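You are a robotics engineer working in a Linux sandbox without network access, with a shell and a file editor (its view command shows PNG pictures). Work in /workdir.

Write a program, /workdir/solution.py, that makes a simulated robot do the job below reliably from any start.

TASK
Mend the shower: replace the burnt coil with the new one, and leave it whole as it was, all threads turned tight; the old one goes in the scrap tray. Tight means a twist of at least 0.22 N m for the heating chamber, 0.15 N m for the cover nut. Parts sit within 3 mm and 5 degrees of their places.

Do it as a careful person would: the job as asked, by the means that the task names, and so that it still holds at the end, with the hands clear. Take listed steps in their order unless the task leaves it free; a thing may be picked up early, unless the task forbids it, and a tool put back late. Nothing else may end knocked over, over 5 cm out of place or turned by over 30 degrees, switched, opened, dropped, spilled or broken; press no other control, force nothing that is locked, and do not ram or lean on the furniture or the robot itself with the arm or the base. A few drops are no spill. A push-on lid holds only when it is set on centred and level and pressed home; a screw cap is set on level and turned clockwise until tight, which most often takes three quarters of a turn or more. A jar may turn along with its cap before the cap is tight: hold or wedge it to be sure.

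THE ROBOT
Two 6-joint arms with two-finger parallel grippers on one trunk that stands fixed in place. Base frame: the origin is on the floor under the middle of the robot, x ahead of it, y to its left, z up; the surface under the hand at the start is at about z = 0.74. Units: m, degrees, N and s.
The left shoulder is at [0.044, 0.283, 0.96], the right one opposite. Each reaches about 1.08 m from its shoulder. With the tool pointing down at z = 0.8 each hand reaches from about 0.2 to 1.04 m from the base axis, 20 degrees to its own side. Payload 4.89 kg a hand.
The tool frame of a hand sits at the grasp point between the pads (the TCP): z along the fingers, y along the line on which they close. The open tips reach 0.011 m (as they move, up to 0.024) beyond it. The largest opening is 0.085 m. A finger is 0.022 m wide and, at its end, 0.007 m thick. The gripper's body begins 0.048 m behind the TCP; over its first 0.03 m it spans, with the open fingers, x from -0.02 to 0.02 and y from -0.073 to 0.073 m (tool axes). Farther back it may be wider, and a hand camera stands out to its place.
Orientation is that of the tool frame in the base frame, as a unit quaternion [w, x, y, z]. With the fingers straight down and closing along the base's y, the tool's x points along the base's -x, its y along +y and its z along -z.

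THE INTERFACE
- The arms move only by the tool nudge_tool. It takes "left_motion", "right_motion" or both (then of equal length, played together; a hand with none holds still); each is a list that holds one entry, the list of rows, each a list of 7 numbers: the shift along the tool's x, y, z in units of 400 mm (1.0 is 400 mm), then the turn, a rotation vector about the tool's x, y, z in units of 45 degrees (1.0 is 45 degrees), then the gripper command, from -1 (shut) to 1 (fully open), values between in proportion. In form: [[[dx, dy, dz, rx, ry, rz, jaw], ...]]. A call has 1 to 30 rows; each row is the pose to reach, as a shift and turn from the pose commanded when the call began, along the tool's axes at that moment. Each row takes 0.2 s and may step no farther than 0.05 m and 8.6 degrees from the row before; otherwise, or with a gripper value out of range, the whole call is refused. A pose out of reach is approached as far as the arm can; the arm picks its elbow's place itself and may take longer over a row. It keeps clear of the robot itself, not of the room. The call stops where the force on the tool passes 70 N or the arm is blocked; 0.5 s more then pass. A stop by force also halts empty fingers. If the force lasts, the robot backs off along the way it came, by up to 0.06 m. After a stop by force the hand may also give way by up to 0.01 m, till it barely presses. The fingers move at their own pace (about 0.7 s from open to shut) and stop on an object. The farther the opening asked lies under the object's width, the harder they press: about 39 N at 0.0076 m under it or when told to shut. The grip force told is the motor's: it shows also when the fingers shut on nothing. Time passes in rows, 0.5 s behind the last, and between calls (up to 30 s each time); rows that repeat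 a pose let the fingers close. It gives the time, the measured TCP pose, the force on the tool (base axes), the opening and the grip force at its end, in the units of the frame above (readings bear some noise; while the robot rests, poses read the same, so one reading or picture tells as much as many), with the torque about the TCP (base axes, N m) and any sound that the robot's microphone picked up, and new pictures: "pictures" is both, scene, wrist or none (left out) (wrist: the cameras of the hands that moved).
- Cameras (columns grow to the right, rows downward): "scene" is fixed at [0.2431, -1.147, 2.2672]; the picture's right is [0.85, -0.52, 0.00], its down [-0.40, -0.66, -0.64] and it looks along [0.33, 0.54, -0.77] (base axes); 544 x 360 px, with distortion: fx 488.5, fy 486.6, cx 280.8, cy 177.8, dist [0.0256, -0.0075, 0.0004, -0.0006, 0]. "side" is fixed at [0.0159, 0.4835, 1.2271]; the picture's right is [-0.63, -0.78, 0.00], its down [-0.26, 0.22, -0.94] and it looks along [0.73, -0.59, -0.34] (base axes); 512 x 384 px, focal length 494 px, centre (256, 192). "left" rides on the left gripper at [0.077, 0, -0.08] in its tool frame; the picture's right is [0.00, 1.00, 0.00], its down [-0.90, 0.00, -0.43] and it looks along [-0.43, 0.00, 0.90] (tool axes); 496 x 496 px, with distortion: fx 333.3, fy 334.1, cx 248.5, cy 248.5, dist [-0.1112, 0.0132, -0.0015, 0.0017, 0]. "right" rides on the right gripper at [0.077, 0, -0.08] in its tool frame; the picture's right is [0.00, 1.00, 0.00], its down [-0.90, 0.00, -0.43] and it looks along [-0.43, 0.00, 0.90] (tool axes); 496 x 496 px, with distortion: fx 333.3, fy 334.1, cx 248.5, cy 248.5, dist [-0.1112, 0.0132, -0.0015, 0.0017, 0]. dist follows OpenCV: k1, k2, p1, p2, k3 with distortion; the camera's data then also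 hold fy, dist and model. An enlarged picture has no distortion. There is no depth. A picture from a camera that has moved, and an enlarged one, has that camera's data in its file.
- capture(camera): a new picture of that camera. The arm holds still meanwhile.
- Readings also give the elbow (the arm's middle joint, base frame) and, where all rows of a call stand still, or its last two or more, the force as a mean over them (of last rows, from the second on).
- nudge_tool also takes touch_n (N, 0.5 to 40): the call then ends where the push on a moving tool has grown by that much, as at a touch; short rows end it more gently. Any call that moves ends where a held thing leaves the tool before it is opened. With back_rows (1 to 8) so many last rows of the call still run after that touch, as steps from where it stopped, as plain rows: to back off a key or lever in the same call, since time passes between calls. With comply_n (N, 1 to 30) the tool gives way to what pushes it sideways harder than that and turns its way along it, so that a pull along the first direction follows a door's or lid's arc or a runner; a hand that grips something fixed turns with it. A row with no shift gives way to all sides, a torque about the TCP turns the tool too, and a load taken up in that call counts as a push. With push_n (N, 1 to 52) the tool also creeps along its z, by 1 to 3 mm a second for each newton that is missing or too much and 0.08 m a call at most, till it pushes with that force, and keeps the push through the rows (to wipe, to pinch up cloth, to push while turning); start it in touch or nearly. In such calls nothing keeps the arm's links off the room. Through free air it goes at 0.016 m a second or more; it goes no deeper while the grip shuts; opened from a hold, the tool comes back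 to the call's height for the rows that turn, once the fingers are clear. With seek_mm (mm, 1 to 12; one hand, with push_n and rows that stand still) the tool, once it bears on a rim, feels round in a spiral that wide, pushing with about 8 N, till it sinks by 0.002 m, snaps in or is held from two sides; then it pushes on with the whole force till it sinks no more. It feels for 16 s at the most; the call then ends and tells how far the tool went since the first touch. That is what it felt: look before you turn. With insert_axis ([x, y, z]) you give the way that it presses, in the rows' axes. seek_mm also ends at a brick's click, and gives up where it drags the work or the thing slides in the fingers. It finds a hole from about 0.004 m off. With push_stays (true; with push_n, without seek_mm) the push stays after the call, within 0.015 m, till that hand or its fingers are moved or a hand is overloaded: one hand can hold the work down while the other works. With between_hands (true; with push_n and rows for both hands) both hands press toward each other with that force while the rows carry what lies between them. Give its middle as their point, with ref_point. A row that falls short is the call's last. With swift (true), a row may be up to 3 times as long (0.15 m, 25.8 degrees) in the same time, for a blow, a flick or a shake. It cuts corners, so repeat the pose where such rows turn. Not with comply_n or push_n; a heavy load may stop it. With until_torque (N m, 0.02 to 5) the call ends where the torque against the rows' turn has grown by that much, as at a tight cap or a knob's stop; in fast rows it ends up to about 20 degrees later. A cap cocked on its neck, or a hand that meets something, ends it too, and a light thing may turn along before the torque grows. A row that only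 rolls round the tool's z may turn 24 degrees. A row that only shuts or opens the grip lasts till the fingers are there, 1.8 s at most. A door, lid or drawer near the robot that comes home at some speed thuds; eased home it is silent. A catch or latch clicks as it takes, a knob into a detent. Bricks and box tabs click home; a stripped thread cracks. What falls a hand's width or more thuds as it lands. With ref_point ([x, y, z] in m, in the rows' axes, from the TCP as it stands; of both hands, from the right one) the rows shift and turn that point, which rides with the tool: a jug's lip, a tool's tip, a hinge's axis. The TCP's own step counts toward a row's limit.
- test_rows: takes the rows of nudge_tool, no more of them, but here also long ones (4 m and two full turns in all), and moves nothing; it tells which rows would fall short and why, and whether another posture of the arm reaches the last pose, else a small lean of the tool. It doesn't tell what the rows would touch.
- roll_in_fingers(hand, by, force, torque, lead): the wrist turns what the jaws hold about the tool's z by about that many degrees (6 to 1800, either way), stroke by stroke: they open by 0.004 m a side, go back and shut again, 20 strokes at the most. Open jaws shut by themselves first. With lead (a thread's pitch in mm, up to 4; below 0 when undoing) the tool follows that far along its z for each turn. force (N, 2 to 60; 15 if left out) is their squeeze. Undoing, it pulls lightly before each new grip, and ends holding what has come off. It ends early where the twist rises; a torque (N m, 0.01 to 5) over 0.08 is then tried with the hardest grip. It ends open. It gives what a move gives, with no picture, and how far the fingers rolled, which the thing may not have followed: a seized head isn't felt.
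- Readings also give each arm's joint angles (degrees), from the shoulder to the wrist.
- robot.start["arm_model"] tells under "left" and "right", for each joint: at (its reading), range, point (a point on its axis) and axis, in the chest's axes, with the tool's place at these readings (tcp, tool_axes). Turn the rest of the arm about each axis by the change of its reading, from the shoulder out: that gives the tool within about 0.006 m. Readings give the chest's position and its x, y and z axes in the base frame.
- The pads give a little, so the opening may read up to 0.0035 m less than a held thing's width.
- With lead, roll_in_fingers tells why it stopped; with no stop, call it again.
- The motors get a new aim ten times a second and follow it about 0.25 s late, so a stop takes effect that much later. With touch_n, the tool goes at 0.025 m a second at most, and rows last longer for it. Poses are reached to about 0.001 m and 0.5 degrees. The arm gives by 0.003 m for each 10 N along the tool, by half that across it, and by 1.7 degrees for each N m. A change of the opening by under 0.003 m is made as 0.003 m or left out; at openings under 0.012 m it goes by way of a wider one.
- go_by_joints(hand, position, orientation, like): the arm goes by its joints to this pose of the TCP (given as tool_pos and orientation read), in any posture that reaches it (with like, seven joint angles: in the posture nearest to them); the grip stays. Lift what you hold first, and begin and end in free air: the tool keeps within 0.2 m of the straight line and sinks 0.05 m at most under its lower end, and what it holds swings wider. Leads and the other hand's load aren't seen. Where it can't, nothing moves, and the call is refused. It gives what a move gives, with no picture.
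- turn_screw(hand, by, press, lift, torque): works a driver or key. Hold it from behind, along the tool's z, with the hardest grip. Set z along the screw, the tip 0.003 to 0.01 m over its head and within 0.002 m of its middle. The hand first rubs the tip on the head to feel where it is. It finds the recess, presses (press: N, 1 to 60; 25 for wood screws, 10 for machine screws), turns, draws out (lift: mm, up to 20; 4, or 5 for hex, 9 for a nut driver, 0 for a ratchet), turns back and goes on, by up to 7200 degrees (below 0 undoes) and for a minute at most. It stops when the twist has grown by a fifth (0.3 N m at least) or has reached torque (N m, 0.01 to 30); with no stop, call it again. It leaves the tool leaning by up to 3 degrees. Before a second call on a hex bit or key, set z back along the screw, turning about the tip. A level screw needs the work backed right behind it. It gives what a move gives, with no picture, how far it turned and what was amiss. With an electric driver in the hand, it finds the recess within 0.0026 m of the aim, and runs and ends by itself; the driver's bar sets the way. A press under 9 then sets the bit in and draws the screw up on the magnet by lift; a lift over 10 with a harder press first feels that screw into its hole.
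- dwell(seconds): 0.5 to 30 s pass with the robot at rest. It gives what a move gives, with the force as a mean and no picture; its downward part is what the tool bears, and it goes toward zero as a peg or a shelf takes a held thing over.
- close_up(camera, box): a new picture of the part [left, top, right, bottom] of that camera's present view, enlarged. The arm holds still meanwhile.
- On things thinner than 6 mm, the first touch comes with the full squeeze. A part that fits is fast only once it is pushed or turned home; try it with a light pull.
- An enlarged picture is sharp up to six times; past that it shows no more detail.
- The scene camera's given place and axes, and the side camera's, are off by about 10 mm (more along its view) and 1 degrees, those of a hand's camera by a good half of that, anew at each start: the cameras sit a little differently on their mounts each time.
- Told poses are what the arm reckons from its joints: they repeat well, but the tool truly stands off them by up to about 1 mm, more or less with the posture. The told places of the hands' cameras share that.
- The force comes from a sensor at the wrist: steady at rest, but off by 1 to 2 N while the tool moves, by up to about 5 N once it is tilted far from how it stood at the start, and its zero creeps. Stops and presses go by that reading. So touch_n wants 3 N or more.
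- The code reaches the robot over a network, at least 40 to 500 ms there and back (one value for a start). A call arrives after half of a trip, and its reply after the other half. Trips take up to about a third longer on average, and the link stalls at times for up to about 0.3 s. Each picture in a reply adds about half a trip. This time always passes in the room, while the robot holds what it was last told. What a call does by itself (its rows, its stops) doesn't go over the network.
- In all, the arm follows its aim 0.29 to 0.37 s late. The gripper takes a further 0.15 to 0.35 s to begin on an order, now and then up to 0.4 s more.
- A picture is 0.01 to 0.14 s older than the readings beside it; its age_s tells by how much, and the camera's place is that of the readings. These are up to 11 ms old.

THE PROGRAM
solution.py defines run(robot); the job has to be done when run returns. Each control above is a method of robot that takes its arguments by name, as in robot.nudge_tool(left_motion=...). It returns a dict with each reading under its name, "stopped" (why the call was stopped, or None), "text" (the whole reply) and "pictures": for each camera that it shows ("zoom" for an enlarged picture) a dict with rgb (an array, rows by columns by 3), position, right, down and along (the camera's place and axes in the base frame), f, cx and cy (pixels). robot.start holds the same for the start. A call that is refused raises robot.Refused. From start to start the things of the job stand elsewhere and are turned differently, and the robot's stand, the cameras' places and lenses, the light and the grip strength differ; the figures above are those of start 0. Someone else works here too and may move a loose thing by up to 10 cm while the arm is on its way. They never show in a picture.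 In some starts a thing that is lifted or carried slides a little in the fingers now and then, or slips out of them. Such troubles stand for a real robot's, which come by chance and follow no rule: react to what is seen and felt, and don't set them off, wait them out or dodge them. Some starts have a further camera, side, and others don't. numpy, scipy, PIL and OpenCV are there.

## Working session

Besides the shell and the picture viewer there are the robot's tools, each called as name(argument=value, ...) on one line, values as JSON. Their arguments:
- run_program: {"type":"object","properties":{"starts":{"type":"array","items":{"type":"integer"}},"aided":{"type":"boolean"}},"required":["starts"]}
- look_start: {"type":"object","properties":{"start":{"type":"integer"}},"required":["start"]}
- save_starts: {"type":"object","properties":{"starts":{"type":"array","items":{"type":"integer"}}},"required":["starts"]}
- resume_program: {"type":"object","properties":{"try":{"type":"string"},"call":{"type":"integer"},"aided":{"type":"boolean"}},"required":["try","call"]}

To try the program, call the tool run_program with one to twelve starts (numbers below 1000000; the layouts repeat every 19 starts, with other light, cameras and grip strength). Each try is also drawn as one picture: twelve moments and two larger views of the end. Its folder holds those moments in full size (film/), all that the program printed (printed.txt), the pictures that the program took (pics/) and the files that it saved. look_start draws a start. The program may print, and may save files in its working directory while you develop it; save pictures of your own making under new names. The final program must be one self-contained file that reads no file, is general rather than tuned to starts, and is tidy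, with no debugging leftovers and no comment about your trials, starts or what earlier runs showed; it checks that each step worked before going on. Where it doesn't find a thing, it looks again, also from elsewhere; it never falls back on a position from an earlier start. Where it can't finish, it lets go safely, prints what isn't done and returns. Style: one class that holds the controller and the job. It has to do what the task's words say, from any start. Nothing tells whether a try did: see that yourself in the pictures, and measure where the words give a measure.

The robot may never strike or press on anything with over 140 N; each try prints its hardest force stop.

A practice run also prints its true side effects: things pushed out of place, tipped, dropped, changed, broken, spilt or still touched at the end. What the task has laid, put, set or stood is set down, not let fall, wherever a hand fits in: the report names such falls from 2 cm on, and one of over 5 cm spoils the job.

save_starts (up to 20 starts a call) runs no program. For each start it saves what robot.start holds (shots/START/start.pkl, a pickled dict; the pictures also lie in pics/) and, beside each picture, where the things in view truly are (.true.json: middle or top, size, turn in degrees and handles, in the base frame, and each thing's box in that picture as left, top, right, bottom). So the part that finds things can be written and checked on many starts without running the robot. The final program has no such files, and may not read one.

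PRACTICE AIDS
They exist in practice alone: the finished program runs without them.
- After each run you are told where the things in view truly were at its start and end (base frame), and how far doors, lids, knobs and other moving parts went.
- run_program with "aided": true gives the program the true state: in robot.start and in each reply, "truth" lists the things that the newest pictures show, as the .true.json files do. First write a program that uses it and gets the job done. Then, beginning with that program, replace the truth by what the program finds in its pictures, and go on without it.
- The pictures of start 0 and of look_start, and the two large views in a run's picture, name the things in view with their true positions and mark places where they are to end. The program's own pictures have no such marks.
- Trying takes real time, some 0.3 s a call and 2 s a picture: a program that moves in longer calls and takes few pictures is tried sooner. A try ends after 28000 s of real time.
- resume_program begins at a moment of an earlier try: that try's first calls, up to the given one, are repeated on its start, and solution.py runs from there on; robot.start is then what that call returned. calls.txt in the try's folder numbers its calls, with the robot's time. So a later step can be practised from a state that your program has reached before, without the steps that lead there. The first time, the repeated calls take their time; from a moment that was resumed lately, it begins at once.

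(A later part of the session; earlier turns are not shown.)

View /workdir/dev/v.png

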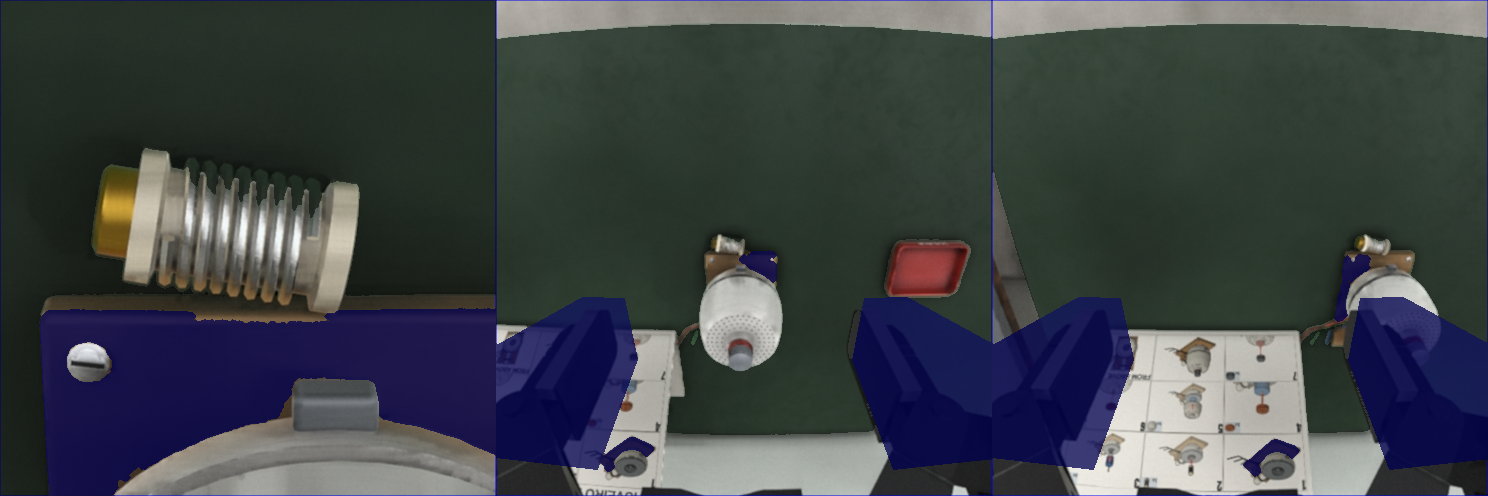

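```bash
cd /workdir; ls; ls dev runs; wc -l dev/main.py; sed -n 1,420p dev/main.py
```

```text
dev
pics
runs
shots
solution.py
start0
dev:
all_left.png
all_right.png
all_scene.png
all_side.png
cal.pkl
e1.py
e10.py
e11.py
e12.py
e13.py
e14.py
e2.py
e3.py
e4.py
e5.py
e6.py
e7.py
e8.py
e9.py
lib.py
main.py
mk.sh
mont.py
off.py
summ.py
t1.py
t2.py
v.png
v1.py
v2.png
v2.py
v3.py
v4.py
v5.py
v6.py
v7.py
v8.py

runs:
002_start0
003_start0
004_start0
005_start0
006_start0
007_start0
008_start0
009_start0
009_start1
009_start10
009_start13
009_start14
009_start15
009_start2
009_start3
009_start4
009_start5
009_start6
009_start7
010_start0
011_start0
012_start0
013_start0
014_start0
015_start0
016_start0
1136 dev/main.py
"""Mend an electric shower: swap its burnt coil for the new one and close it again.

The right arm does the work and sees with its hand camera.  Lengths are in metres and
angles in degrees.  A hand pose is (position, yaw, lean): the fingers close level, point
straight down at lean 0, and point along the yaw direction as the lean grows.
"""
from types import SimpleNamespace

import cv2
import numpy as np
from scipy import ndimage
from scipy.optimize import least_squares
from scipy.spatial import cKDTree
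from scipy.spatial.transform import Rotation

UP = np.array([0.0, 0.0, 1.0])

# The robot.
ARM_AXIS = np.array([0.06, -0.42, 0.0])
SHOULDER_HEIGHT = 0.96
ARM_LENGTH = 0.817
WRIST_RANGE = 166
FULL_OPENING = 0.085
CAMERA_PLACE = np.array([0.077, 0.0, -0.08])
CAMERA_AXES = Rotation.from_euler("zy", [90, -25.5], degrees=True).as_matrix()
LEFT_REST = np.array([0.35, 0.55, 1.15])

# The map of the table, and the places from which the hand camera surveys it.
NOMINAL_TABLE = 0.74
CELL = 0.004
GRID = np.stack(np.meshgrid(np.arange(0.2, 1.4, CELL), np.arange(-1.0, 0.8, CELL), [0.0],
                            indexing="ij"), -1)[:, :, 0]
LOOKOUTS = [(0.66, -0.45, 1.17), (0.66, -0.2, 1.17), (0.6, 0.08, 1.17)]
FURTHER_LOOKOUTS = [(0.5, -0.1, 1.17), (0.5, -0.6, 1.17), (0.72, -0.6, 1.15), (0.5, 0.25, 1.12)]

# Colours as (log red/green, log blue/green), measured from white.
TABLE_TINT = np.array([-0.22, -0.17])
WOOD, BRASS, RED, BLUE, GREY = (0.38, -0.5), (0.3, -1.2), (1.0, 0.0), (-0.75, 0.45), (0.0, 0.03)

# The shower: heights are above the table.
BODY_RADIUS, BODY_HEIGHT = 0.069, 0.083
STUD_TOP = 0.183
FACE_HEIGHT = 0.150
HOLE_RINGS = np.array([0.027, 0.034, 0.041, 0.047])
SPRAY_HOLES = np.concatenate([
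    radius * np.exp(2j * np.pi * (np.arange(count) + ring % 2 / 2) / count)
    for ring, (radius, count) in enumerate(zip(HOLE_RINGS, (20, 26, 32, 38)))])
TRAY_FLOOR = 0.004

STROKE = 320
SLANT = 45


def level(angle):
    """The level unit vector with this heading."""
    return np.array([np.cos(np.radians(angle)), np.sin(np.radians(angle)), 0.0])


def heading(vector):
    return np.degrees(np.arctan2(vector[1], vector[0]))


def wrap(angle):
    return (angle + 180) % 360 - 180


def level_distance(a, b):
    return np.linalg.norm((a - b)[..., :2], axis=-1)


def bearing(position):
    """The heading of the arm's plane when its wrist is over this position."""
    return heading(position - ARM_AXIS) - np.degrees(
        np.arcsin(0.134 / max(level_distance(position, ARM_AXIS), 0.2)))


def tool_axes(yaw, lean=0.0):
    turn = Rotation.from_euler("yz", [-lean, yaw], degrees=True)
    return turn.as_matrix() * [-1, 1, -1]


def finger_reach(opening):
    """How far the fingertips reach beyond the TCP."""
    return np.sqrt(0.0575 ** 2 - (opening / 2 - 0.0055) ** 2) - 0.033


def rings(profile, foot, axis, count=48):
    """Points on the circles (height, radius) of a round part."""
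    first = np.cross(axis, UP if abs(axis[2]) < 0.9 else level(0))
    first /= np.linalg.norm(first)
    angles = np.arange(count)[:, None] * 2 * np.pi / count
    circle = np.cos(angles) * first + np.sin(angles) * np.cross(axis, first)
    return np.concatenate([foot + height * axis + radius * circle for height, radius in profile])


def make_part(name, profile, tint, seat, grip, width, clear, pitch=0.0, rest=0.0, tight=0.0):
    """A round part of the shower.

    profile: its outline as (height, radius) pairs; seat: height of its foot when fitted;
    grip, width: how far above the foot, and how wide, the fingertips take it;
    clear: the lift from its seat that frees it; rest: how high it sits on its thread
    before it is turned; tight: the torque that it is turned to.
    """
    return SimpleNamespace(name=name, profile=np.array(profile), tint=tint, seat=seat, grip=grip,
                           width=width, clear=clear, pitch=pitch, rest=rest, tight=tight,
                           length=profile[-1][0], radius=max(radius for _, radius in profile),
                           foot=None, axis=UP, floor=None, yaw=0.0, fitted=False)


class ShowerMender:
    """The controller of the right arm, its perception, and the job."""

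    def __init__(self, robot):
        self.robot = robot
        self.state = dict(robot.start)
        self.aim = self.measured()
        self.opening = FULL_OPENING
        self.lens = robot.start["pictures"]["right"]
        self.camera_place, self.camera_axes = CAMERA_PLACE, CAMERA_AXES
        self.white = np.zeros(2)
        self.table = NOMINAL_TABLE
        self.bare = self.fixed = None
        self.shower = self.tray = self.held = None
        self.cover_yaw = 0.0
        self.scrapped = False

        coil = [(0, 0.0085), (0.007, 0.0135), (0.051, 0.0135)]
        self.nut = make_part("cover nut", [(0, 0.016), (0.02, 0.016)], GREY,
                             0.171, 0.004, 0.0315, 0.012, 0.00125, 0.0075, 0.3)
        self.washer = make_part("rubber washer", [(0, 0.0175), (0.008, 0.0175)], RED,
                                0.163, 0.0018, 0.035, 0.02)
        self.cover = make_part("spray cover", [(0, 0.064), (0.04, 0.063), (0.074, 0.052),
                                               (0.087, 0.02)], GREY, 0.076, 0.076, 0.04, 0.107)
        self.chamber = make_part("heating chamber", [(0, 0.0265), (0.058, 0.0265), (0.07, 0.022),
                                                     (0.108, 0.004)], BLUE,
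                                 0.075, 0.046, 0.0525, 0.044, 0.0025, 0.005, 0.45)
        self.burnt = make_part("burnt coil", coil, GREY, 0.068, 0.031, 0.0267, 0.015)
        self.coil = make_part("new coil", coil, BRASS, 0.068, 0.031, 0.0267, 0.015)
        self.casing = [self.nut, self.washer, self.cover, self.chamber]
        self.parts = self.casing + [self.burnt, self.coil]
        for part in self.casing + [self.burnt]:
            part.fitted = True

    # ---------------------------------------------------------------- the job

    def run(self):
        try:
            self.rest_left_arm()
            self.survey()
            self.persist(self.find, self.coil)
            for part in self.casing:
                self.persist(self.take_off, part)
            self.persist(self.scrap_burnt_coil)
            self.persist(self.fit_coil)
            for part in reversed(self.casing):
                self.persist(self.put_on, part)
            print("The shower is mended.")
        except (RuntimeError, self.robot.Refused) as trouble:
            print(f"Stopped: {trouble}. Not done: {', '.join(self.left_to_do())}.")
        self.withdraw()

    def left_to_do(self):
        steps = [] if self.scrapped else ["put the burnt coil in the tray"]
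        steps += [f"fit the {part.name}" for part in [self.coil] + self.casing[::-1]
                  if not part.fitted]
        return steps

    def persist(self, step, *arguments):
        """Do a step; after trouble, empty the hand and begin the step again."""
        for tries_left in range(4, -1, -1):
            try:
                return step(*arguments)
            except RuntimeError as trouble:
                if not tries_left:
                    raise
                print(f"Trying again: {trouble}.")
                self.empty_hand()

    def empty_hand(self):
        if self.held and not self.held.part.fitted:
            self.park()
        else:
            self.release()

    def withdraw(self):
        try:
            self.empty_hand()
            self.travel(np.array([0.5, -0.4, 1.15]), 0)
        except (RuntimeError, self.robot.Refused) as trouble:
            print(f"The hand could not withdraw: {trouble}.")

    def take_off(self, part):
        """Take a part of the casing off the shower and stand it on the table."""
        if part.fitted:
            self.seize(part, self.choose_grasp(part, self.upright_grasps(part)))
            if part.pitch:
                self.unscrew(part)
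            self.lift_off(part)
            self.park()
        self.find(part)

    def scrap_burnt_coil(self):
        part = self.burnt
        self.find_tray()
        lean = self.lean_for_tray()
        yaw = bearing(self.shower)
        self.seize(part, self.coil_grasp(part, yaw, lean))
        self.move(self.aim[0] + 0.02 * UP, step=0.002)
        self.lift_off(part)
        for _ in range(3):
            place = self.tray_place()
            yaw = bearing(place)
            self.travel(self.carrying(place + 0.06 * UP, yaw, lean), yaw, lean)
            if not self.see_tray(self.look()):
                raise RuntimeError("the tray is out of sight")
            if level_distance(place, self.tray_place()) < 0.012:
                break
        self.set_down(place, yaw, lean)
        self.scrapped = True

    def fit_coil(self):
        """Take the lying coil at a slant, so that a turn of the wrist stands it up."""
        part = self.coil
        for _ in range(4):
            self.find(part)
            grasp = self.coil_grasp(part, heading(part.axis), -SLANT)
            if self.room(grasp, part) >= 0.012:
                break
            self.seize(part, self.choose_grasp(part, self.lying_grasps(part)))
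            self.lay_for_slant(part)
        else:
            raise RuntimeError("the new coil does not lie so that it can be stood up")
        self.seize(part, grasp)
        self.insert(part, bearing(self.shower), SLANT)
        self.press_home(part)
        self.leave_fitted(part)

    def put_on(self, part):
        """Put a part of the casing back on the shower, and turn it tight if it has a thread."""
        self.find(part)
        grasp = self.choose_grasp(part, self.upright_grasps(part))
        self.seize(part, grasp)
        yaw = bearing(self.shower)
        if part.pitch:
            yaw += STROKE / 2
        elif part is self.cover:
            yaw += wrap(2 * (grasp[1] + self.cover_yaw - part.yaw - yaw)) / 2
        self.insert(part, yaw, 0)
        if part.pitch:
            self.screw_home(part)
        self.leave_fitted(part)

    # ---------------------------------------------------------------- work on the shower

    def seat(self, part):
        return self.shower + part.seat * UP

    def gap(self, part):
        """How far above its seat the held part is."""
        return self.held_pose()[0][2] - self.seat(part)[2]

    def way_in(self, part):
        """The places of a part's foot from just over its seat to free air.

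        The cover leaves sideways once it is off the stud, which spares the arm's reach.
        """
        seat = self.seat(part)
        if part is not self.cover:
            return [seat + (part.clear + 0.006) * UP]
        aside = -0.018 * level(heading(self.shower - ARM_AXIS))
        return [seat + 0.045 * UP, seat + 0.066 * UP + aside,
                seat + (part.clear + 0.008) * UP + aside]

    def lift_off(self, part):
        yaw, lean = self.angles()
        for foot in self.way_in(part):
            if self.move(self.carrying(foot, yaw, lean), step=0.005, touch_n=15):
                raise RuntimeError(f"the {part.name} does not come off")
        part.fitted = False

    def insert(self, part, yaw, lean):
        """Bring the held part over the shower and lower it as far as it goes without force."""
        way = self.way_in(part)[::-1]
        self.travel(self.carrying(way[0], yaw, lean), yaw, lean)
        for foot in way[1:]:
            if self.move(self.carrying(foot, yaw, lean), step=0.005, touch_n=10):
                raise RuntimeError(f"the {part.name} does not pass over the shower")
        self.settle(self.carrying(way[-1], yaw, lean), yaw, lean)
        self.check_hold()
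        for seeks_left in (2, 1, 0):
            self.lower(self.gap(part) - part.rest + 0.004)
            if self.gap(part) - part.rest < 0.0025:
                break
            if seeks_left:
                self.play([self.aim] * 3, push_n=6, seek_mm=5,
                          insert_axis=(-self.aim[1][2]).tolist())
        if abs(self.gap(part) - part.rest) > 0.0025:
            raise RuntimeError(f"the {part.name} does not go into its place")

    def press_home(self, part):
        """Press the coil into its socket until it snaps in."""
        for _ in range(14):
            self.move(self.aim[0] - 0.002 * UP, hold=2)
            if "snap" in self.state["text"]:
                return
            if self.state["right_ft_force"][2] > 54:
                break
        raise RuntimeError(f"the {part.name} does not snap in")

    def leave_fitted(self, part):
        self.release()
        part.foot, part.axis, part.fitted = self.seat(part), UP, True

    def unscrew(self, part):
        """Undo the held part stroke by stroke until a light pull lifts it."""
        for _ in range(12):
            self.spin(-STROKE, part.pitch)
            part.foot = part.foot + part.pitch * STROKE / 360 * UP
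            position, height = self.aim[0], self.measured()[0][2]
            self.move(position + 0.004 * UP, step=0.002)
            if self.measured()[0][2] - height > 0.0027:
                return
            self.move(position)
            self.regrip(part, STROKE)
        raise RuntimeError(f"the {part.name} does not unscrew")

    def screw_home(self, part):
        """Turn the held part down its thread, and then slowly on to its torque."""
        yaw, _ = self.angles()
        self.move(np.append(self.shower[:2], self.measured()[0][2] - 0.001), yaw, 0)
        for _ in range(12):
            part.foot = self.held_pose()[0]
            if self.spin(self.wrist_room(), part.pitch, step=18, until_torque=part.tight / 3):
                part.foot = self.held_pose()[0]
                if self.tighten(part):
                    break
            part.foot = self.held_pose()[0]
            self.regrip(part, self.wrist_room() - STROKE)
        else:
            raise RuntimeError(f"the {part.name} does not turn tight")
        if self.gap(part) > 0.0028:
            raise RuntimeError(f"the {part.name} is tight short of its seat")

    def tighten(self, part):
        """Turn on in small steps; true once the torque has stood at the part's twice."""
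        if self.wrist_room() < 80:
            self.regrip(part, -100)
        reached = 0
        for _ in range(16):
            self.spin(5, part.pitch)
            reached += self.state["right_ft_torque"][2] >= part.tight
            if reached == 2:
                return True
        return False

    def wrist_room(self):
        """How far the wrist may still turn clockwise."""
        return STROKE / 2 - self.state["right_joint angles"][-1]

    def regrip(self, part, angle):
        position = np.append(self.shower[:2], self.aim[0][2])
        self.release(0.012)
        self.move(position, self.angles()[0], 0)
        self.spin(angle)
        self.close_on(part)

    # ---------------------------------------------------------------- taking and setting down

    def upright_grasps(self, part):
        position = part.foot + (part.grip + finger_reach(part.width)) * UP
        if part.fitted:
            turns = [-STROKE / 2 if part.pitch else 0]
        else:
            turns = [0, 30, -30, 60, -60, 90, -90, 130, -130]
        return [(position, bearing(position) + turn, 0, part.width) for turn in turns]

    def lying_grasps(self, part):
        """Grasps across a lying part, and by its ends."""
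        middle = part.foot + part.length / 2 * part.axis
        grasps = []
        for width, turns in ((part.width, (0, 180)), (part.length, (90, -90))):
            for lean in (0, 15, -15, 30, -30):
                depth = (part.radius - 0.0035 - 0.011 * abs(np.sin(np.radians(lean)))
                         ) / np.cos(np.radians(lean))
                for turn in turns:
                    yaw = heading(part.axis) + turn
                    position = middle + (depth - finger_reach(width)) * tool_axes(yaw, lean)[:, 2]
                    grasps.append((position, yaw, lean, width))
        return grasps

    def coil_grasp(self, part, yaw, lean):
        """The grasp on a coil's upper half that keeps the fingers clear of the collar."""
        depth = finger_reach(part.width) - 0.004
        position = part.foot + part.grip * part.axis - depth * tool_axes(yaw, lean)[:, 2]
        return position, yaw, lean, part.width

    def choose_grasp(self, part, grasps):
        """The first of the grasps that leave the hand the most room."""
        if part.fitted:
            return grasps[0]
        rooms = [self.room(grasp, part) for grasp in grasps]
        if not max(rooms):
            raise RuntimeError(f"there is no room to take the {part.name}")
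        return grasps[int(np.argmax(rooms))]

    def seize(self, part, grasp):
        position, yaw, lean, width = grasp
        top = rings(part.profile, part.foot, part.axis)[:, 2].max()
        drop = min(top + 0.012 - position[2] + finger_reach(width) + 0.003, 0.08)
        self.set_opening(width + 0.018)
        self.travel(position + drop * UP, yaw, lean)
        self.settle(position + drop * UP, yaw, lean)
        for _ in range(2):
            if not self.move(position, step=0.005, touch_n=6):
                break
        if self.measured()[0][2] - position[2] > 0.003:
            raise RuntimeError(f"something is in the way at the {part.name}")
        self.close_on(part, width)

    def close_on(self, part, width=None):
```

```bash
cd /workdir; sed -n 420,800p dev/main.py
```

```text
    def close_on(self, part, width=None):
        """Shut the fingers on a part and note how it sits in them."""
        width = width or part.width
        self.set_opening(width - 0.007 if part is self.washer else 0)
        if abs(self.state["right_gripper_width"] - width) > 0.003:
            raise RuntimeError(f"the fingers missed the {part.name}")
        position, axes = self.measured()
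        foot, axis = (part.foot - position) @ axes, part.axis @ axes
        foot[1] -= (foot + part.length / 2 * axis)[1]
        if abs(axis[1]) < 0.5:
            foot[1] = axis[1] = 0
        self.held = SimpleNamespace(part=part, foot=foot, axis=axis / np.linalg.norm(axis),
                                    width=width)

    def held_pose(self):
        position, axes = self.measured()
        return position + axes @ self.held.foot, axes @ self.held.axis

    def carrying(self, foot, yaw, lean):
        """The TCP position that puts the held part's foot at a place."""
        return foot - tool_axes(yaw, lean) @ self.held.foot

    def release(self, play=0.016):
        if self.held:
            part, width = self.held.part, self.held.width
            part.foot, part.axis = self.held_pose()
            self.held = None
            self.set_opening(width + play)

    def lower(self, depth):
        """Go down until the held part rests on something, by this depth at the most."""
        end = self.aim[0] - depth * UP
        for _ in range(4):
            height = self.measured()[0][2]
            if not self.move(end, step=0.003, touch_n=4):
                return False
            if height - self.measured()[0][2] < 0.001 or self.measured()[0][2] - end[2] < 0.006:
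                break
        return True

    def set_down(self, foot, yaw, lean):
        self.travel(self.carrying(foot + 0.015 * UP, yaw, lean), yaw, lean)
        if not self.lower(0.021):
            raise RuntimeError(f"nothing bears the {self.held.part.name}")
        self.release()

    def park(self):
        """Set the held part down on a free piece of the table, the way up that it is."""
        part, lean = self.held.part, self.angles()[1]
        height = 0 if abs(self.held_pose()[1][2]) > 0.7 else part.radius
        for place in self.free_places(part):
            yaw, foot = bearing(place), place + height * UP
            if self.room((self.carrying(foot, yaw, lean), yaw, lean, self.held.width), part) >= 0.03:
                self.set_down(foot, yaw, lean)
                if abs(part.foot[2] - foot[2]) < 0.0015:
                    part.floor = part.foot[2] - height
                return
        raise RuntimeError(f"there is no room for the {part.name}")

    def lay_for_slant(self, part):
        """Lay the held coil down where, and so turned that, it can be taken at a slant."""
        yaw, lean = self.angles()
        axis = self.held_pose()[1]
        for place in self.free_places(part, reserve=False):
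            for turn in (0, 30, -30, 60, -60):
                lying = SimpleNamespace(**vars(part))
                lying.foot, lying.axis = place + part.radius * UP, level(bearing(place) + turn)
                if self.room(self.coil_grasp(lying, heading(lying.axis), -SLANT), part) < 0.03:
                    continue
                new_yaw = yaw + heading(lying.axis) - heading(axis)
                grasp = self.carrying(lying.foot, new_yaw, lean), new_yaw, lean, self.held.width
                if self.room(grasp, part) >= 0.03:
                    return self.set_down(lying.foot, new_yaw, lean)
        raise RuntimeError(f"there is no room to turn the {part.name}")

    def check_hold(self):
        self.look()

    # ---------------------------------------------------------------- room on the table

    def tray_place(self):
        return self.tray + TRAY_FLOOR * UP - 0.012 * level(heading(self.tray - ARM_AXIS))

    def tray_grasp(self, lean):
        standing = SimpleNamespace(**{**vars(self.burnt), "foot": self.tray_place(), "axis": UP})
        return self.coil_grasp(standing, bearing(standing.foot), lean)

    def lean_for_tray(self):
        """The least lean with which the arm reaches the tray with ease."""
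        for lean in (15, 25, 35):
            position, yaw, _, _ = self.tray_grasp(lean)
            if self.posture(position + 0.06 * UP, yaw, lean).stretch < 0.95:
                return lean
        return SLANT

    def free_places(self, part, reserve=True):
        """Places on the table for a part, the nearest to the shower first."""
        taken = self.heights(0, part) > 0
        for other in self.parts:
            if other is not part and other.foot is not None and not other.fitted:
                taken |= level_distance(GRID, other.foot) < other.radius + 0.04
        if reserve:
            standing = SimpleNamespace(**{**vars(self.coil), "foot": self.seat(self.coil), "axis": UP})
            for grasp in (self.tray_grasp(SLANT), self.coil_grasp(standing, bearing(self.shower), SLANT)):
                points = self.hand_points(*grasp)
                taken[self.cells(points[points[:, 2] < self.table + part.length + 0.03])] = True
        free = ndimage.distance_transform_edt(~taken) * CELL > part.radius + 0.055
        free &= ndimage.distance_transform_edt(self.bare) * CELL > part.radius + 0.1
        places = GRID[::5, ::5][free[::5, ::5]] + self.table * UP
        reach = level_distance(places, ARM_AXIS)
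        places = places[(reach > 0.42) & (reach < 0.82)]
        return places[np.argsort(level_distance(places, self.shower))]

    @staticmethod
    def cells(points):
        index = np.rint((points[..., :2] - GRID[0, 0, :2]) / CELL).astype(int)
        index = np.clip(index, 0, np.array(GRID.shape[:2]) - 1)
        return index[..., 0], index[..., 1]

    def heights(self, margin, without=None):
        """The height of what stands on each cell of the table, widened by a margin."""
        heights = self.fixed.copy()
        held = self.held.part if self.held else None
        for part in self.parts:
            if part.foot is None or part is without or part is held:
                continue
            for height in np.union1d(part.profile[:, 0], np.arange(0, part.length, 0.01)):
                centre = part.foot + height * part.axis
                radius = np.interp(height, *part.profile.T)
                top = centre[2] + radius * np.hypot(*part.axis[:2]) - self.table
                row, column = self.cells(centre)
                span = np.s_[max(row - 20, 0):row + 21, max(column - 20, 0):column + 21]
                under = level_distance(GRID[span], centre) < radius + CELL / 2
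                heights[span] = np.maximum(heights[span], top * under)
        size = 2 * int(round(margin / CELL)) + 1
        return cv2.dilate(heights, cv2.getStructuringElement(cv2.MORPH_ELLIPSE, (size, size)))

    def room(self, grasp, part):
        """The margin that a grasp leaves round the open hand; 0 if it is not possible."""
        position, yaw, lean, width = grasp
        posture = self.posture(position + 0.04 * UP, yaw, lean)
        if posture.stretch > 0.985 or abs(posture.wrist) > WRIST_RANGE:
            return 0
        points = self.hand_points(position, yaw, lean, width + 0.018)
        above = points[:, 2] - self.table
        if above.min() < 0.001:
            return 0
        for margin in (0.03, 0.02, 0.012, 0.008, 0.004, 0.001):
            under = self.heights(margin, part)[self.cells(points)]
            if not np.any((under > 0) & (above < under + margin / 2)):
                return margin
        return 0

    @staticmethod
    def posture(position, yaw, lean):
        """The arm at a hand pose: how stretched it is, its wrist's turn, and its low links."""
        axes = tool_axes(yaw, lean)
        outer = position - 0.242 * axes[:, 2]
        ahead, side = level(bearing(outer)), level(bearing(outer) + 90)
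        back = np.cross(side, axes[:, 2])
        back /= np.linalg.norm(back)
        inner = outer + 0.1 * back
        out, rise = (inner - ARM_AXIS) @ ahead, inner[2] - SHOULDER_HEIGHT
        stretch = np.hypot(out, rise) / ARM_LENGTH
        slope = np.arccos(min(stretch, 1)) - np.arctan2(rise, out)
        forearm = np.sin(slope) * UP - np.cos(slope) * ahead
        links = [outer, inner, inner - 0.065 * side]
        links += [inner - 0.13 * side + length * forearm for length in np.arange(0, 0.35, 0.05)]
        wrist = np.degrees(np.arctan2(np.cross(back, axes[:, 0]) @ axes[:, 2], back @ axes[:, 0]))
        return SimpleNamespace(stretch=stretch, wrist=wrist, links=np.array(links))

    def hand_points(self, position, yaw, lean, opening):
        """Points on the outside of the fingers, the gripper, its camera and the forearm."""
        opening = min(opening, FULL_OPENING)
        tip, half = finger_reach(opening), opening / 2
        points = [(x, side * y, tip - back)
                  for back, thick, wide in ((0, 0.007, 0.011), (0.012, 0.01, 0.011),
                                            (0.025, 0.016, 0.011), (0.04, 0.024, 0.015))
                  for side in (-1, 1) for y in (half, half + thick) for x in (-wide, 0, wide)]
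        points += [(x, y, z) for x in (-0.02, 0.02) for z in (-0.035, -0.06, -0.08)
                   for y in np.linspace(-half - 0.032, half + 0.032, 7)]
        points += [CAMERA_PLACE + 0.024 * np.array([x, y, z])
                   for x in (-1, 0, 1) for y in (-1, 0, 1) for z in (-1, 1)]
        body = rings([(-0.1, 0.042), (-0.14, 0.042), (-0.18, 0.05)], np.zeros(3), UP, 12)
        hand = np.vstack([points, body]) @ tool_axes(yaw, lean).T + position
        link = rings([(-0.06, 0), (-0.04, 0.05)], np.zeros(3), UP, 6)
        arm = self.posture(position, yaw, lean).links[:, None] + link
        return np.vstack([hand, arm.reshape(-1, 3)])

    # ---------------------------------------------------------------- motion

    def note(self, reply):
        self.state.update(reply)
        return reply.get("stopped")

    def measured(self, hand="right"):
        quaternion = np.roll(self.state[hand + "_orientation"], -1)
        return np.array(self.state[hand + "_tool_pos"]), Rotation.from_quat(quaternion).as_matrix()

    def angles(self):
        """The yaw and lean that the hand is told to hold; the yaw is unwound like the wrist."""
        position, axes = self.aim
        yaw = heading(axes[:, 1]) - 90
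        lean = np.degrees(np.arctan2(axes[:, 2] @ level(yaw), -axes[2, 2]))
        return self.unwound(position, yaw), lean

    @staticmethod
    def unwound(position, yaw):
        return bearing(position) + wrap(yaw - bearing(position))

    @staticmethod
    def rows(start, poses, opening):
        position, axes = start
        return [[*((goal - position) @ axes / 0.4),
                 *(Rotation.from_matrix(axes.T @ goal_axes).as_rotvec(degrees=True) / 45),
                 opening / FULL_OPENING * 2 - 1] for goal, goal_axes in poses]

    def send(self, rows, end, **options):
        """Play rows that lead to a pose, and keep track of the commanded pose."""
        start = self.aim
        stopped = self.note(self.robot.nudge_tool(right_motion=[np.array(rows).tolist()], **options))
        self.aim = self.measured() if stopped or "push_n" in options else end
        if stopped and "row's line" in stopped:
            way = end[0] - start[0]
            self.aim = start[0] + way * ((self.aim[0] - start[0]) @ way) / (way @ way), start[1]
        if self.held and self.state["right_gripper_width"] < self.held.width - 0.006:
            part, self.held = self.held.part, None
            raise RuntimeError(f"the {part.name} slipped out of the fingers")
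        return stopped

    def play(self, poses, **options):
        for first in range(0, len(poses), 30):
            batch = poses[first:first + 30]
            stopped = self.send(self.rows(self.aim, batch, self.opening), batch[-1], **options)
            if stopped:
                return stopped
        return None

    @staticmethod
    def line(start, end, step):
        """Evenly spaced (x, y, z, yaw, lean) after start, up to end."""
        change = end - start
        count = max(np.linalg.norm(change[:3]) / step, np.linalg.norm(change[3:]) / 7.5, 1)
        return np.linspace(start, end, int(np.ceil(count)) + 1)[1:]

    def move(self, position, yaw=None, lean=None, step=0.03, hold=0, **options):
        """Go in a straight line; tells why the move was stopped, if it was."""
        start = np.r_[self.aim[0], self.angles()]
        if yaw is None:
            poses = [(row[:3], self.aim[1]) for row in self.line(start, np.r_[position, start[3:]], step)]
        else:
            end = np.r_[position, self.unwound(position, yaw), lean]
            poses = [(row[:3], tool_axes(*row[3:])) for row in self.line(start, end, step)]
        return self.play(poses + poses[-1:] * hold, **options)

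    def travel(self, position, yaw, lean=0):
        """Go to a pose in free air, over whatever stands in the way."""
        start = np.r_[self.aim[0], self.angles()]
        end = np.r_[position, self.unwound(position, yaw), lean]
        path = np.vstack([start, self.line(start, end, 0.03)])
        if self.fixed is not None and np.any(np.abs(end - start)[[0, 1, 3, 4]] > (0.005, 0.005, 3, 3)):
            heights = self.heights(0.016)
            needed = np.array([row[2] + self.rise_needed(row, heights) for row in path])
            needed = ndimage.maximum_filter1d(needed - path[:, 2], 3) + path[:, 2]
            path[:, 2] = np.minimum(np.maximum.accumulate(needed),
                                    np.maximum.accumulate(needed[::-1])[::-1])
        corners = [start, *path, end]
        poses = [(row[:3], tool_axes(*row[3:])) for before, after in zip(corners, corners[1:])
                 if np.any(before != after) for row in self.line(before, after, 0.04)]
        if self.play(poses):
            raise RuntimeError("the arm met something on its way")
        if np.linalg.norm(self.measured()[0] - position) > 0.002:
            self.settle(position, yaw, lean)

    def rise_needed(self, row, heights):
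        width = self.held.width if self.held else self.state["right_gripper_width"]
        points = self.hand_points(row[:3], row[3], row[4], width)
        if self.held:
            profile = [(0, 0), *self.held.part.profile]
            load = rings(profile, self.held.foot, self.held.axis, 16)
            points = np.vstack([points, load @ tool_axes(*row[3:]).T + row[:3]])
        return max(0, np.max(heights[self.cells(points)] + self.table + 0.012 - points[:, 2]))

    def settle(self, position, yaw, lean):
        """Take up a nearby pose afresh, so that no error of earlier moves is kept."""
        axes = tool_axes(yaw, lean)
        try:
            self.note(self.robot.go_by_joints(
                hand="right", position=position.tolist(),
                orientation=np.roll(Rotation.from_matrix(axes).as_quat(), 1).tolist(),
                like=list(self.state["right_joint angles"])))
            self.aim = position, axes
        except self.robot.Refused:
            self.aim = self.measured()

    def spin(self, angle, pitch=0.0, step=22, **options):
        """Roll about the fingers' axis, clockwise from above, following a thread's pitch."""
        position, axes = self.aim
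        advance = pitch * angle / 360
        shares = np.linspace(0, 1, int(np.ceil(abs(angle) / step)) + 1)[1:]
        jaw = self.opening / FULL_OPENING * 2 - 1
        rows = [[0, 0, share * advance / 0.4, 0, 0, share * angle / 45, jaw] for share in shares]
        turn = Rotation.from_euler("z", angle, degrees=True).as_matrix()
        return self.send(rows, (position + advance * axes[:, 2], axes @ turn), **options)

    def set_opening(self, opening):
        opening = min(opening, FULL_OPENING)
        if opening != self.opening:
            self.opening = opening
            self.play([self.aim])

    def rest_left_arm(self):
        position, axes = self.measured("left")
        places = np.linspace(position, LEFT_REST, 20)[1:]
        rows = self.rows((position, axes), [(place, axes) for place in places], FULL_OPENING)
        self.note(self.robot.nudge_tool(left_motion=[np.array(rows).tolist()]))

    # ---------------------------------------------------------------- the hand camera

    def view(self, picture):
        """A picture with the pose of the hand that took it."""
        position = self.measured()[0]
        told = np.column_stack([picture[axis] for axis in ("right", "down", "along")])
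        axes = Rotation.from_matrix(told @ CAMERA_AXES.T).as_matrix()
        matrix = np.array([[picture["f"], 0, picture["cx"]],
                           [0, picture.get("fy", picture["f"]), picture["cy"]], [0, 0, 1]])
        colour = np.log(cv2.GaussianBlur(picture["rgb"].astype(np.float32), (0, 0), 1) + 5)
        return SimpleNamespace(picture=picture, position=position, axes=axes, matrix=matrix,
                               distortion=np.array(picture.get("dist", np.zeros(5)), float),
                               chroma=colour[..., [0, 2]] - colour[..., 1:2],
                               opening=self.state["right_gripper_width"])

    def look(self):
        reply = self.robot.capture(camera="right")
        self.note(reply)
        return self.view(reply["pictures"]["right"])

    def look_closely(self, point, size):
        """An enlarged picture of a square of this size round a point."""
        whole = self.view(self.lens)
        whole.axes = self.measured()[1]
        side = whole.chroma.shape[0]
        half = min(size / 2 / self.pixel_size(whole, point), side / 2)
        centre = np.clip(self.project(whole, point), half, side - half)
        reply = self.robot.close_up(camera="right", box=np.r_[centre - half, centre + half].astype(int).tolist())
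        self.note(reply)
        return self.view(reply["pictures"]["zoom"])

    def eye(self, view):
        return view.position + view.axes @ self.camera_place, view.axes @ self.camera_axes

    def pixel_size(self, view, point):
        return np.linalg.norm(point - self.eye(view)[0]) / view.matrix[0, 0]

    def project(self, view, points):
        origin, axes = self.eye(view)
        local = (points - origin) @ axes
        x, y = np.clip(np.moveaxis(local[..., :2] / np.maximum(local[..., 2:], 1e-3), -1, 0), -1.3, 1.3)
        k1, k2, p1, p2, k3 = view.distortion
        square = x * x + y * y
        gain = 1 + square * (k1 + square * (k2 + square * k3))
        flat = np.stack([x * gain + 2 * p1 * x * y + p2 * (square + 2 * x * x),
                         y * gain + 2 * p2 * x * y + p1 * (square + 2 * y * y)], -1)
        return flat * np.diag(view.matrix)[:2] + view.matrix[:2, 2]

    @staticmethod
    def undistort(view, pixels):
        pixels = np.asarray(pixels, float).reshape(-1, 1, 2)
        return cv2.undistortPointsIter(pixels, view.matrix, view.distortion, None, None,
                                       (cv2.TERM_CRITERIA_COUNT, 20, 0))[:, 0]

    def onto_level(self, view, pixels, height):
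        """Where the lines of sight through pixels meet a level plane."""
        origin, axes = self.eye(view)
        flat = self.undistort(view, pixels)
        rays = np.c_[flat, np.ones(len(flat))] @ axes.T
        return origin + rays * (height - origin[2]) / np.minimum(rays[:, 2:], -1e-3)

    def from_above(self, view, mask, height):
        """A mask of a picture, laid on the map at a height."""
        pixels = self.project(view, GRID + height * UP).astype(np.float32)
```

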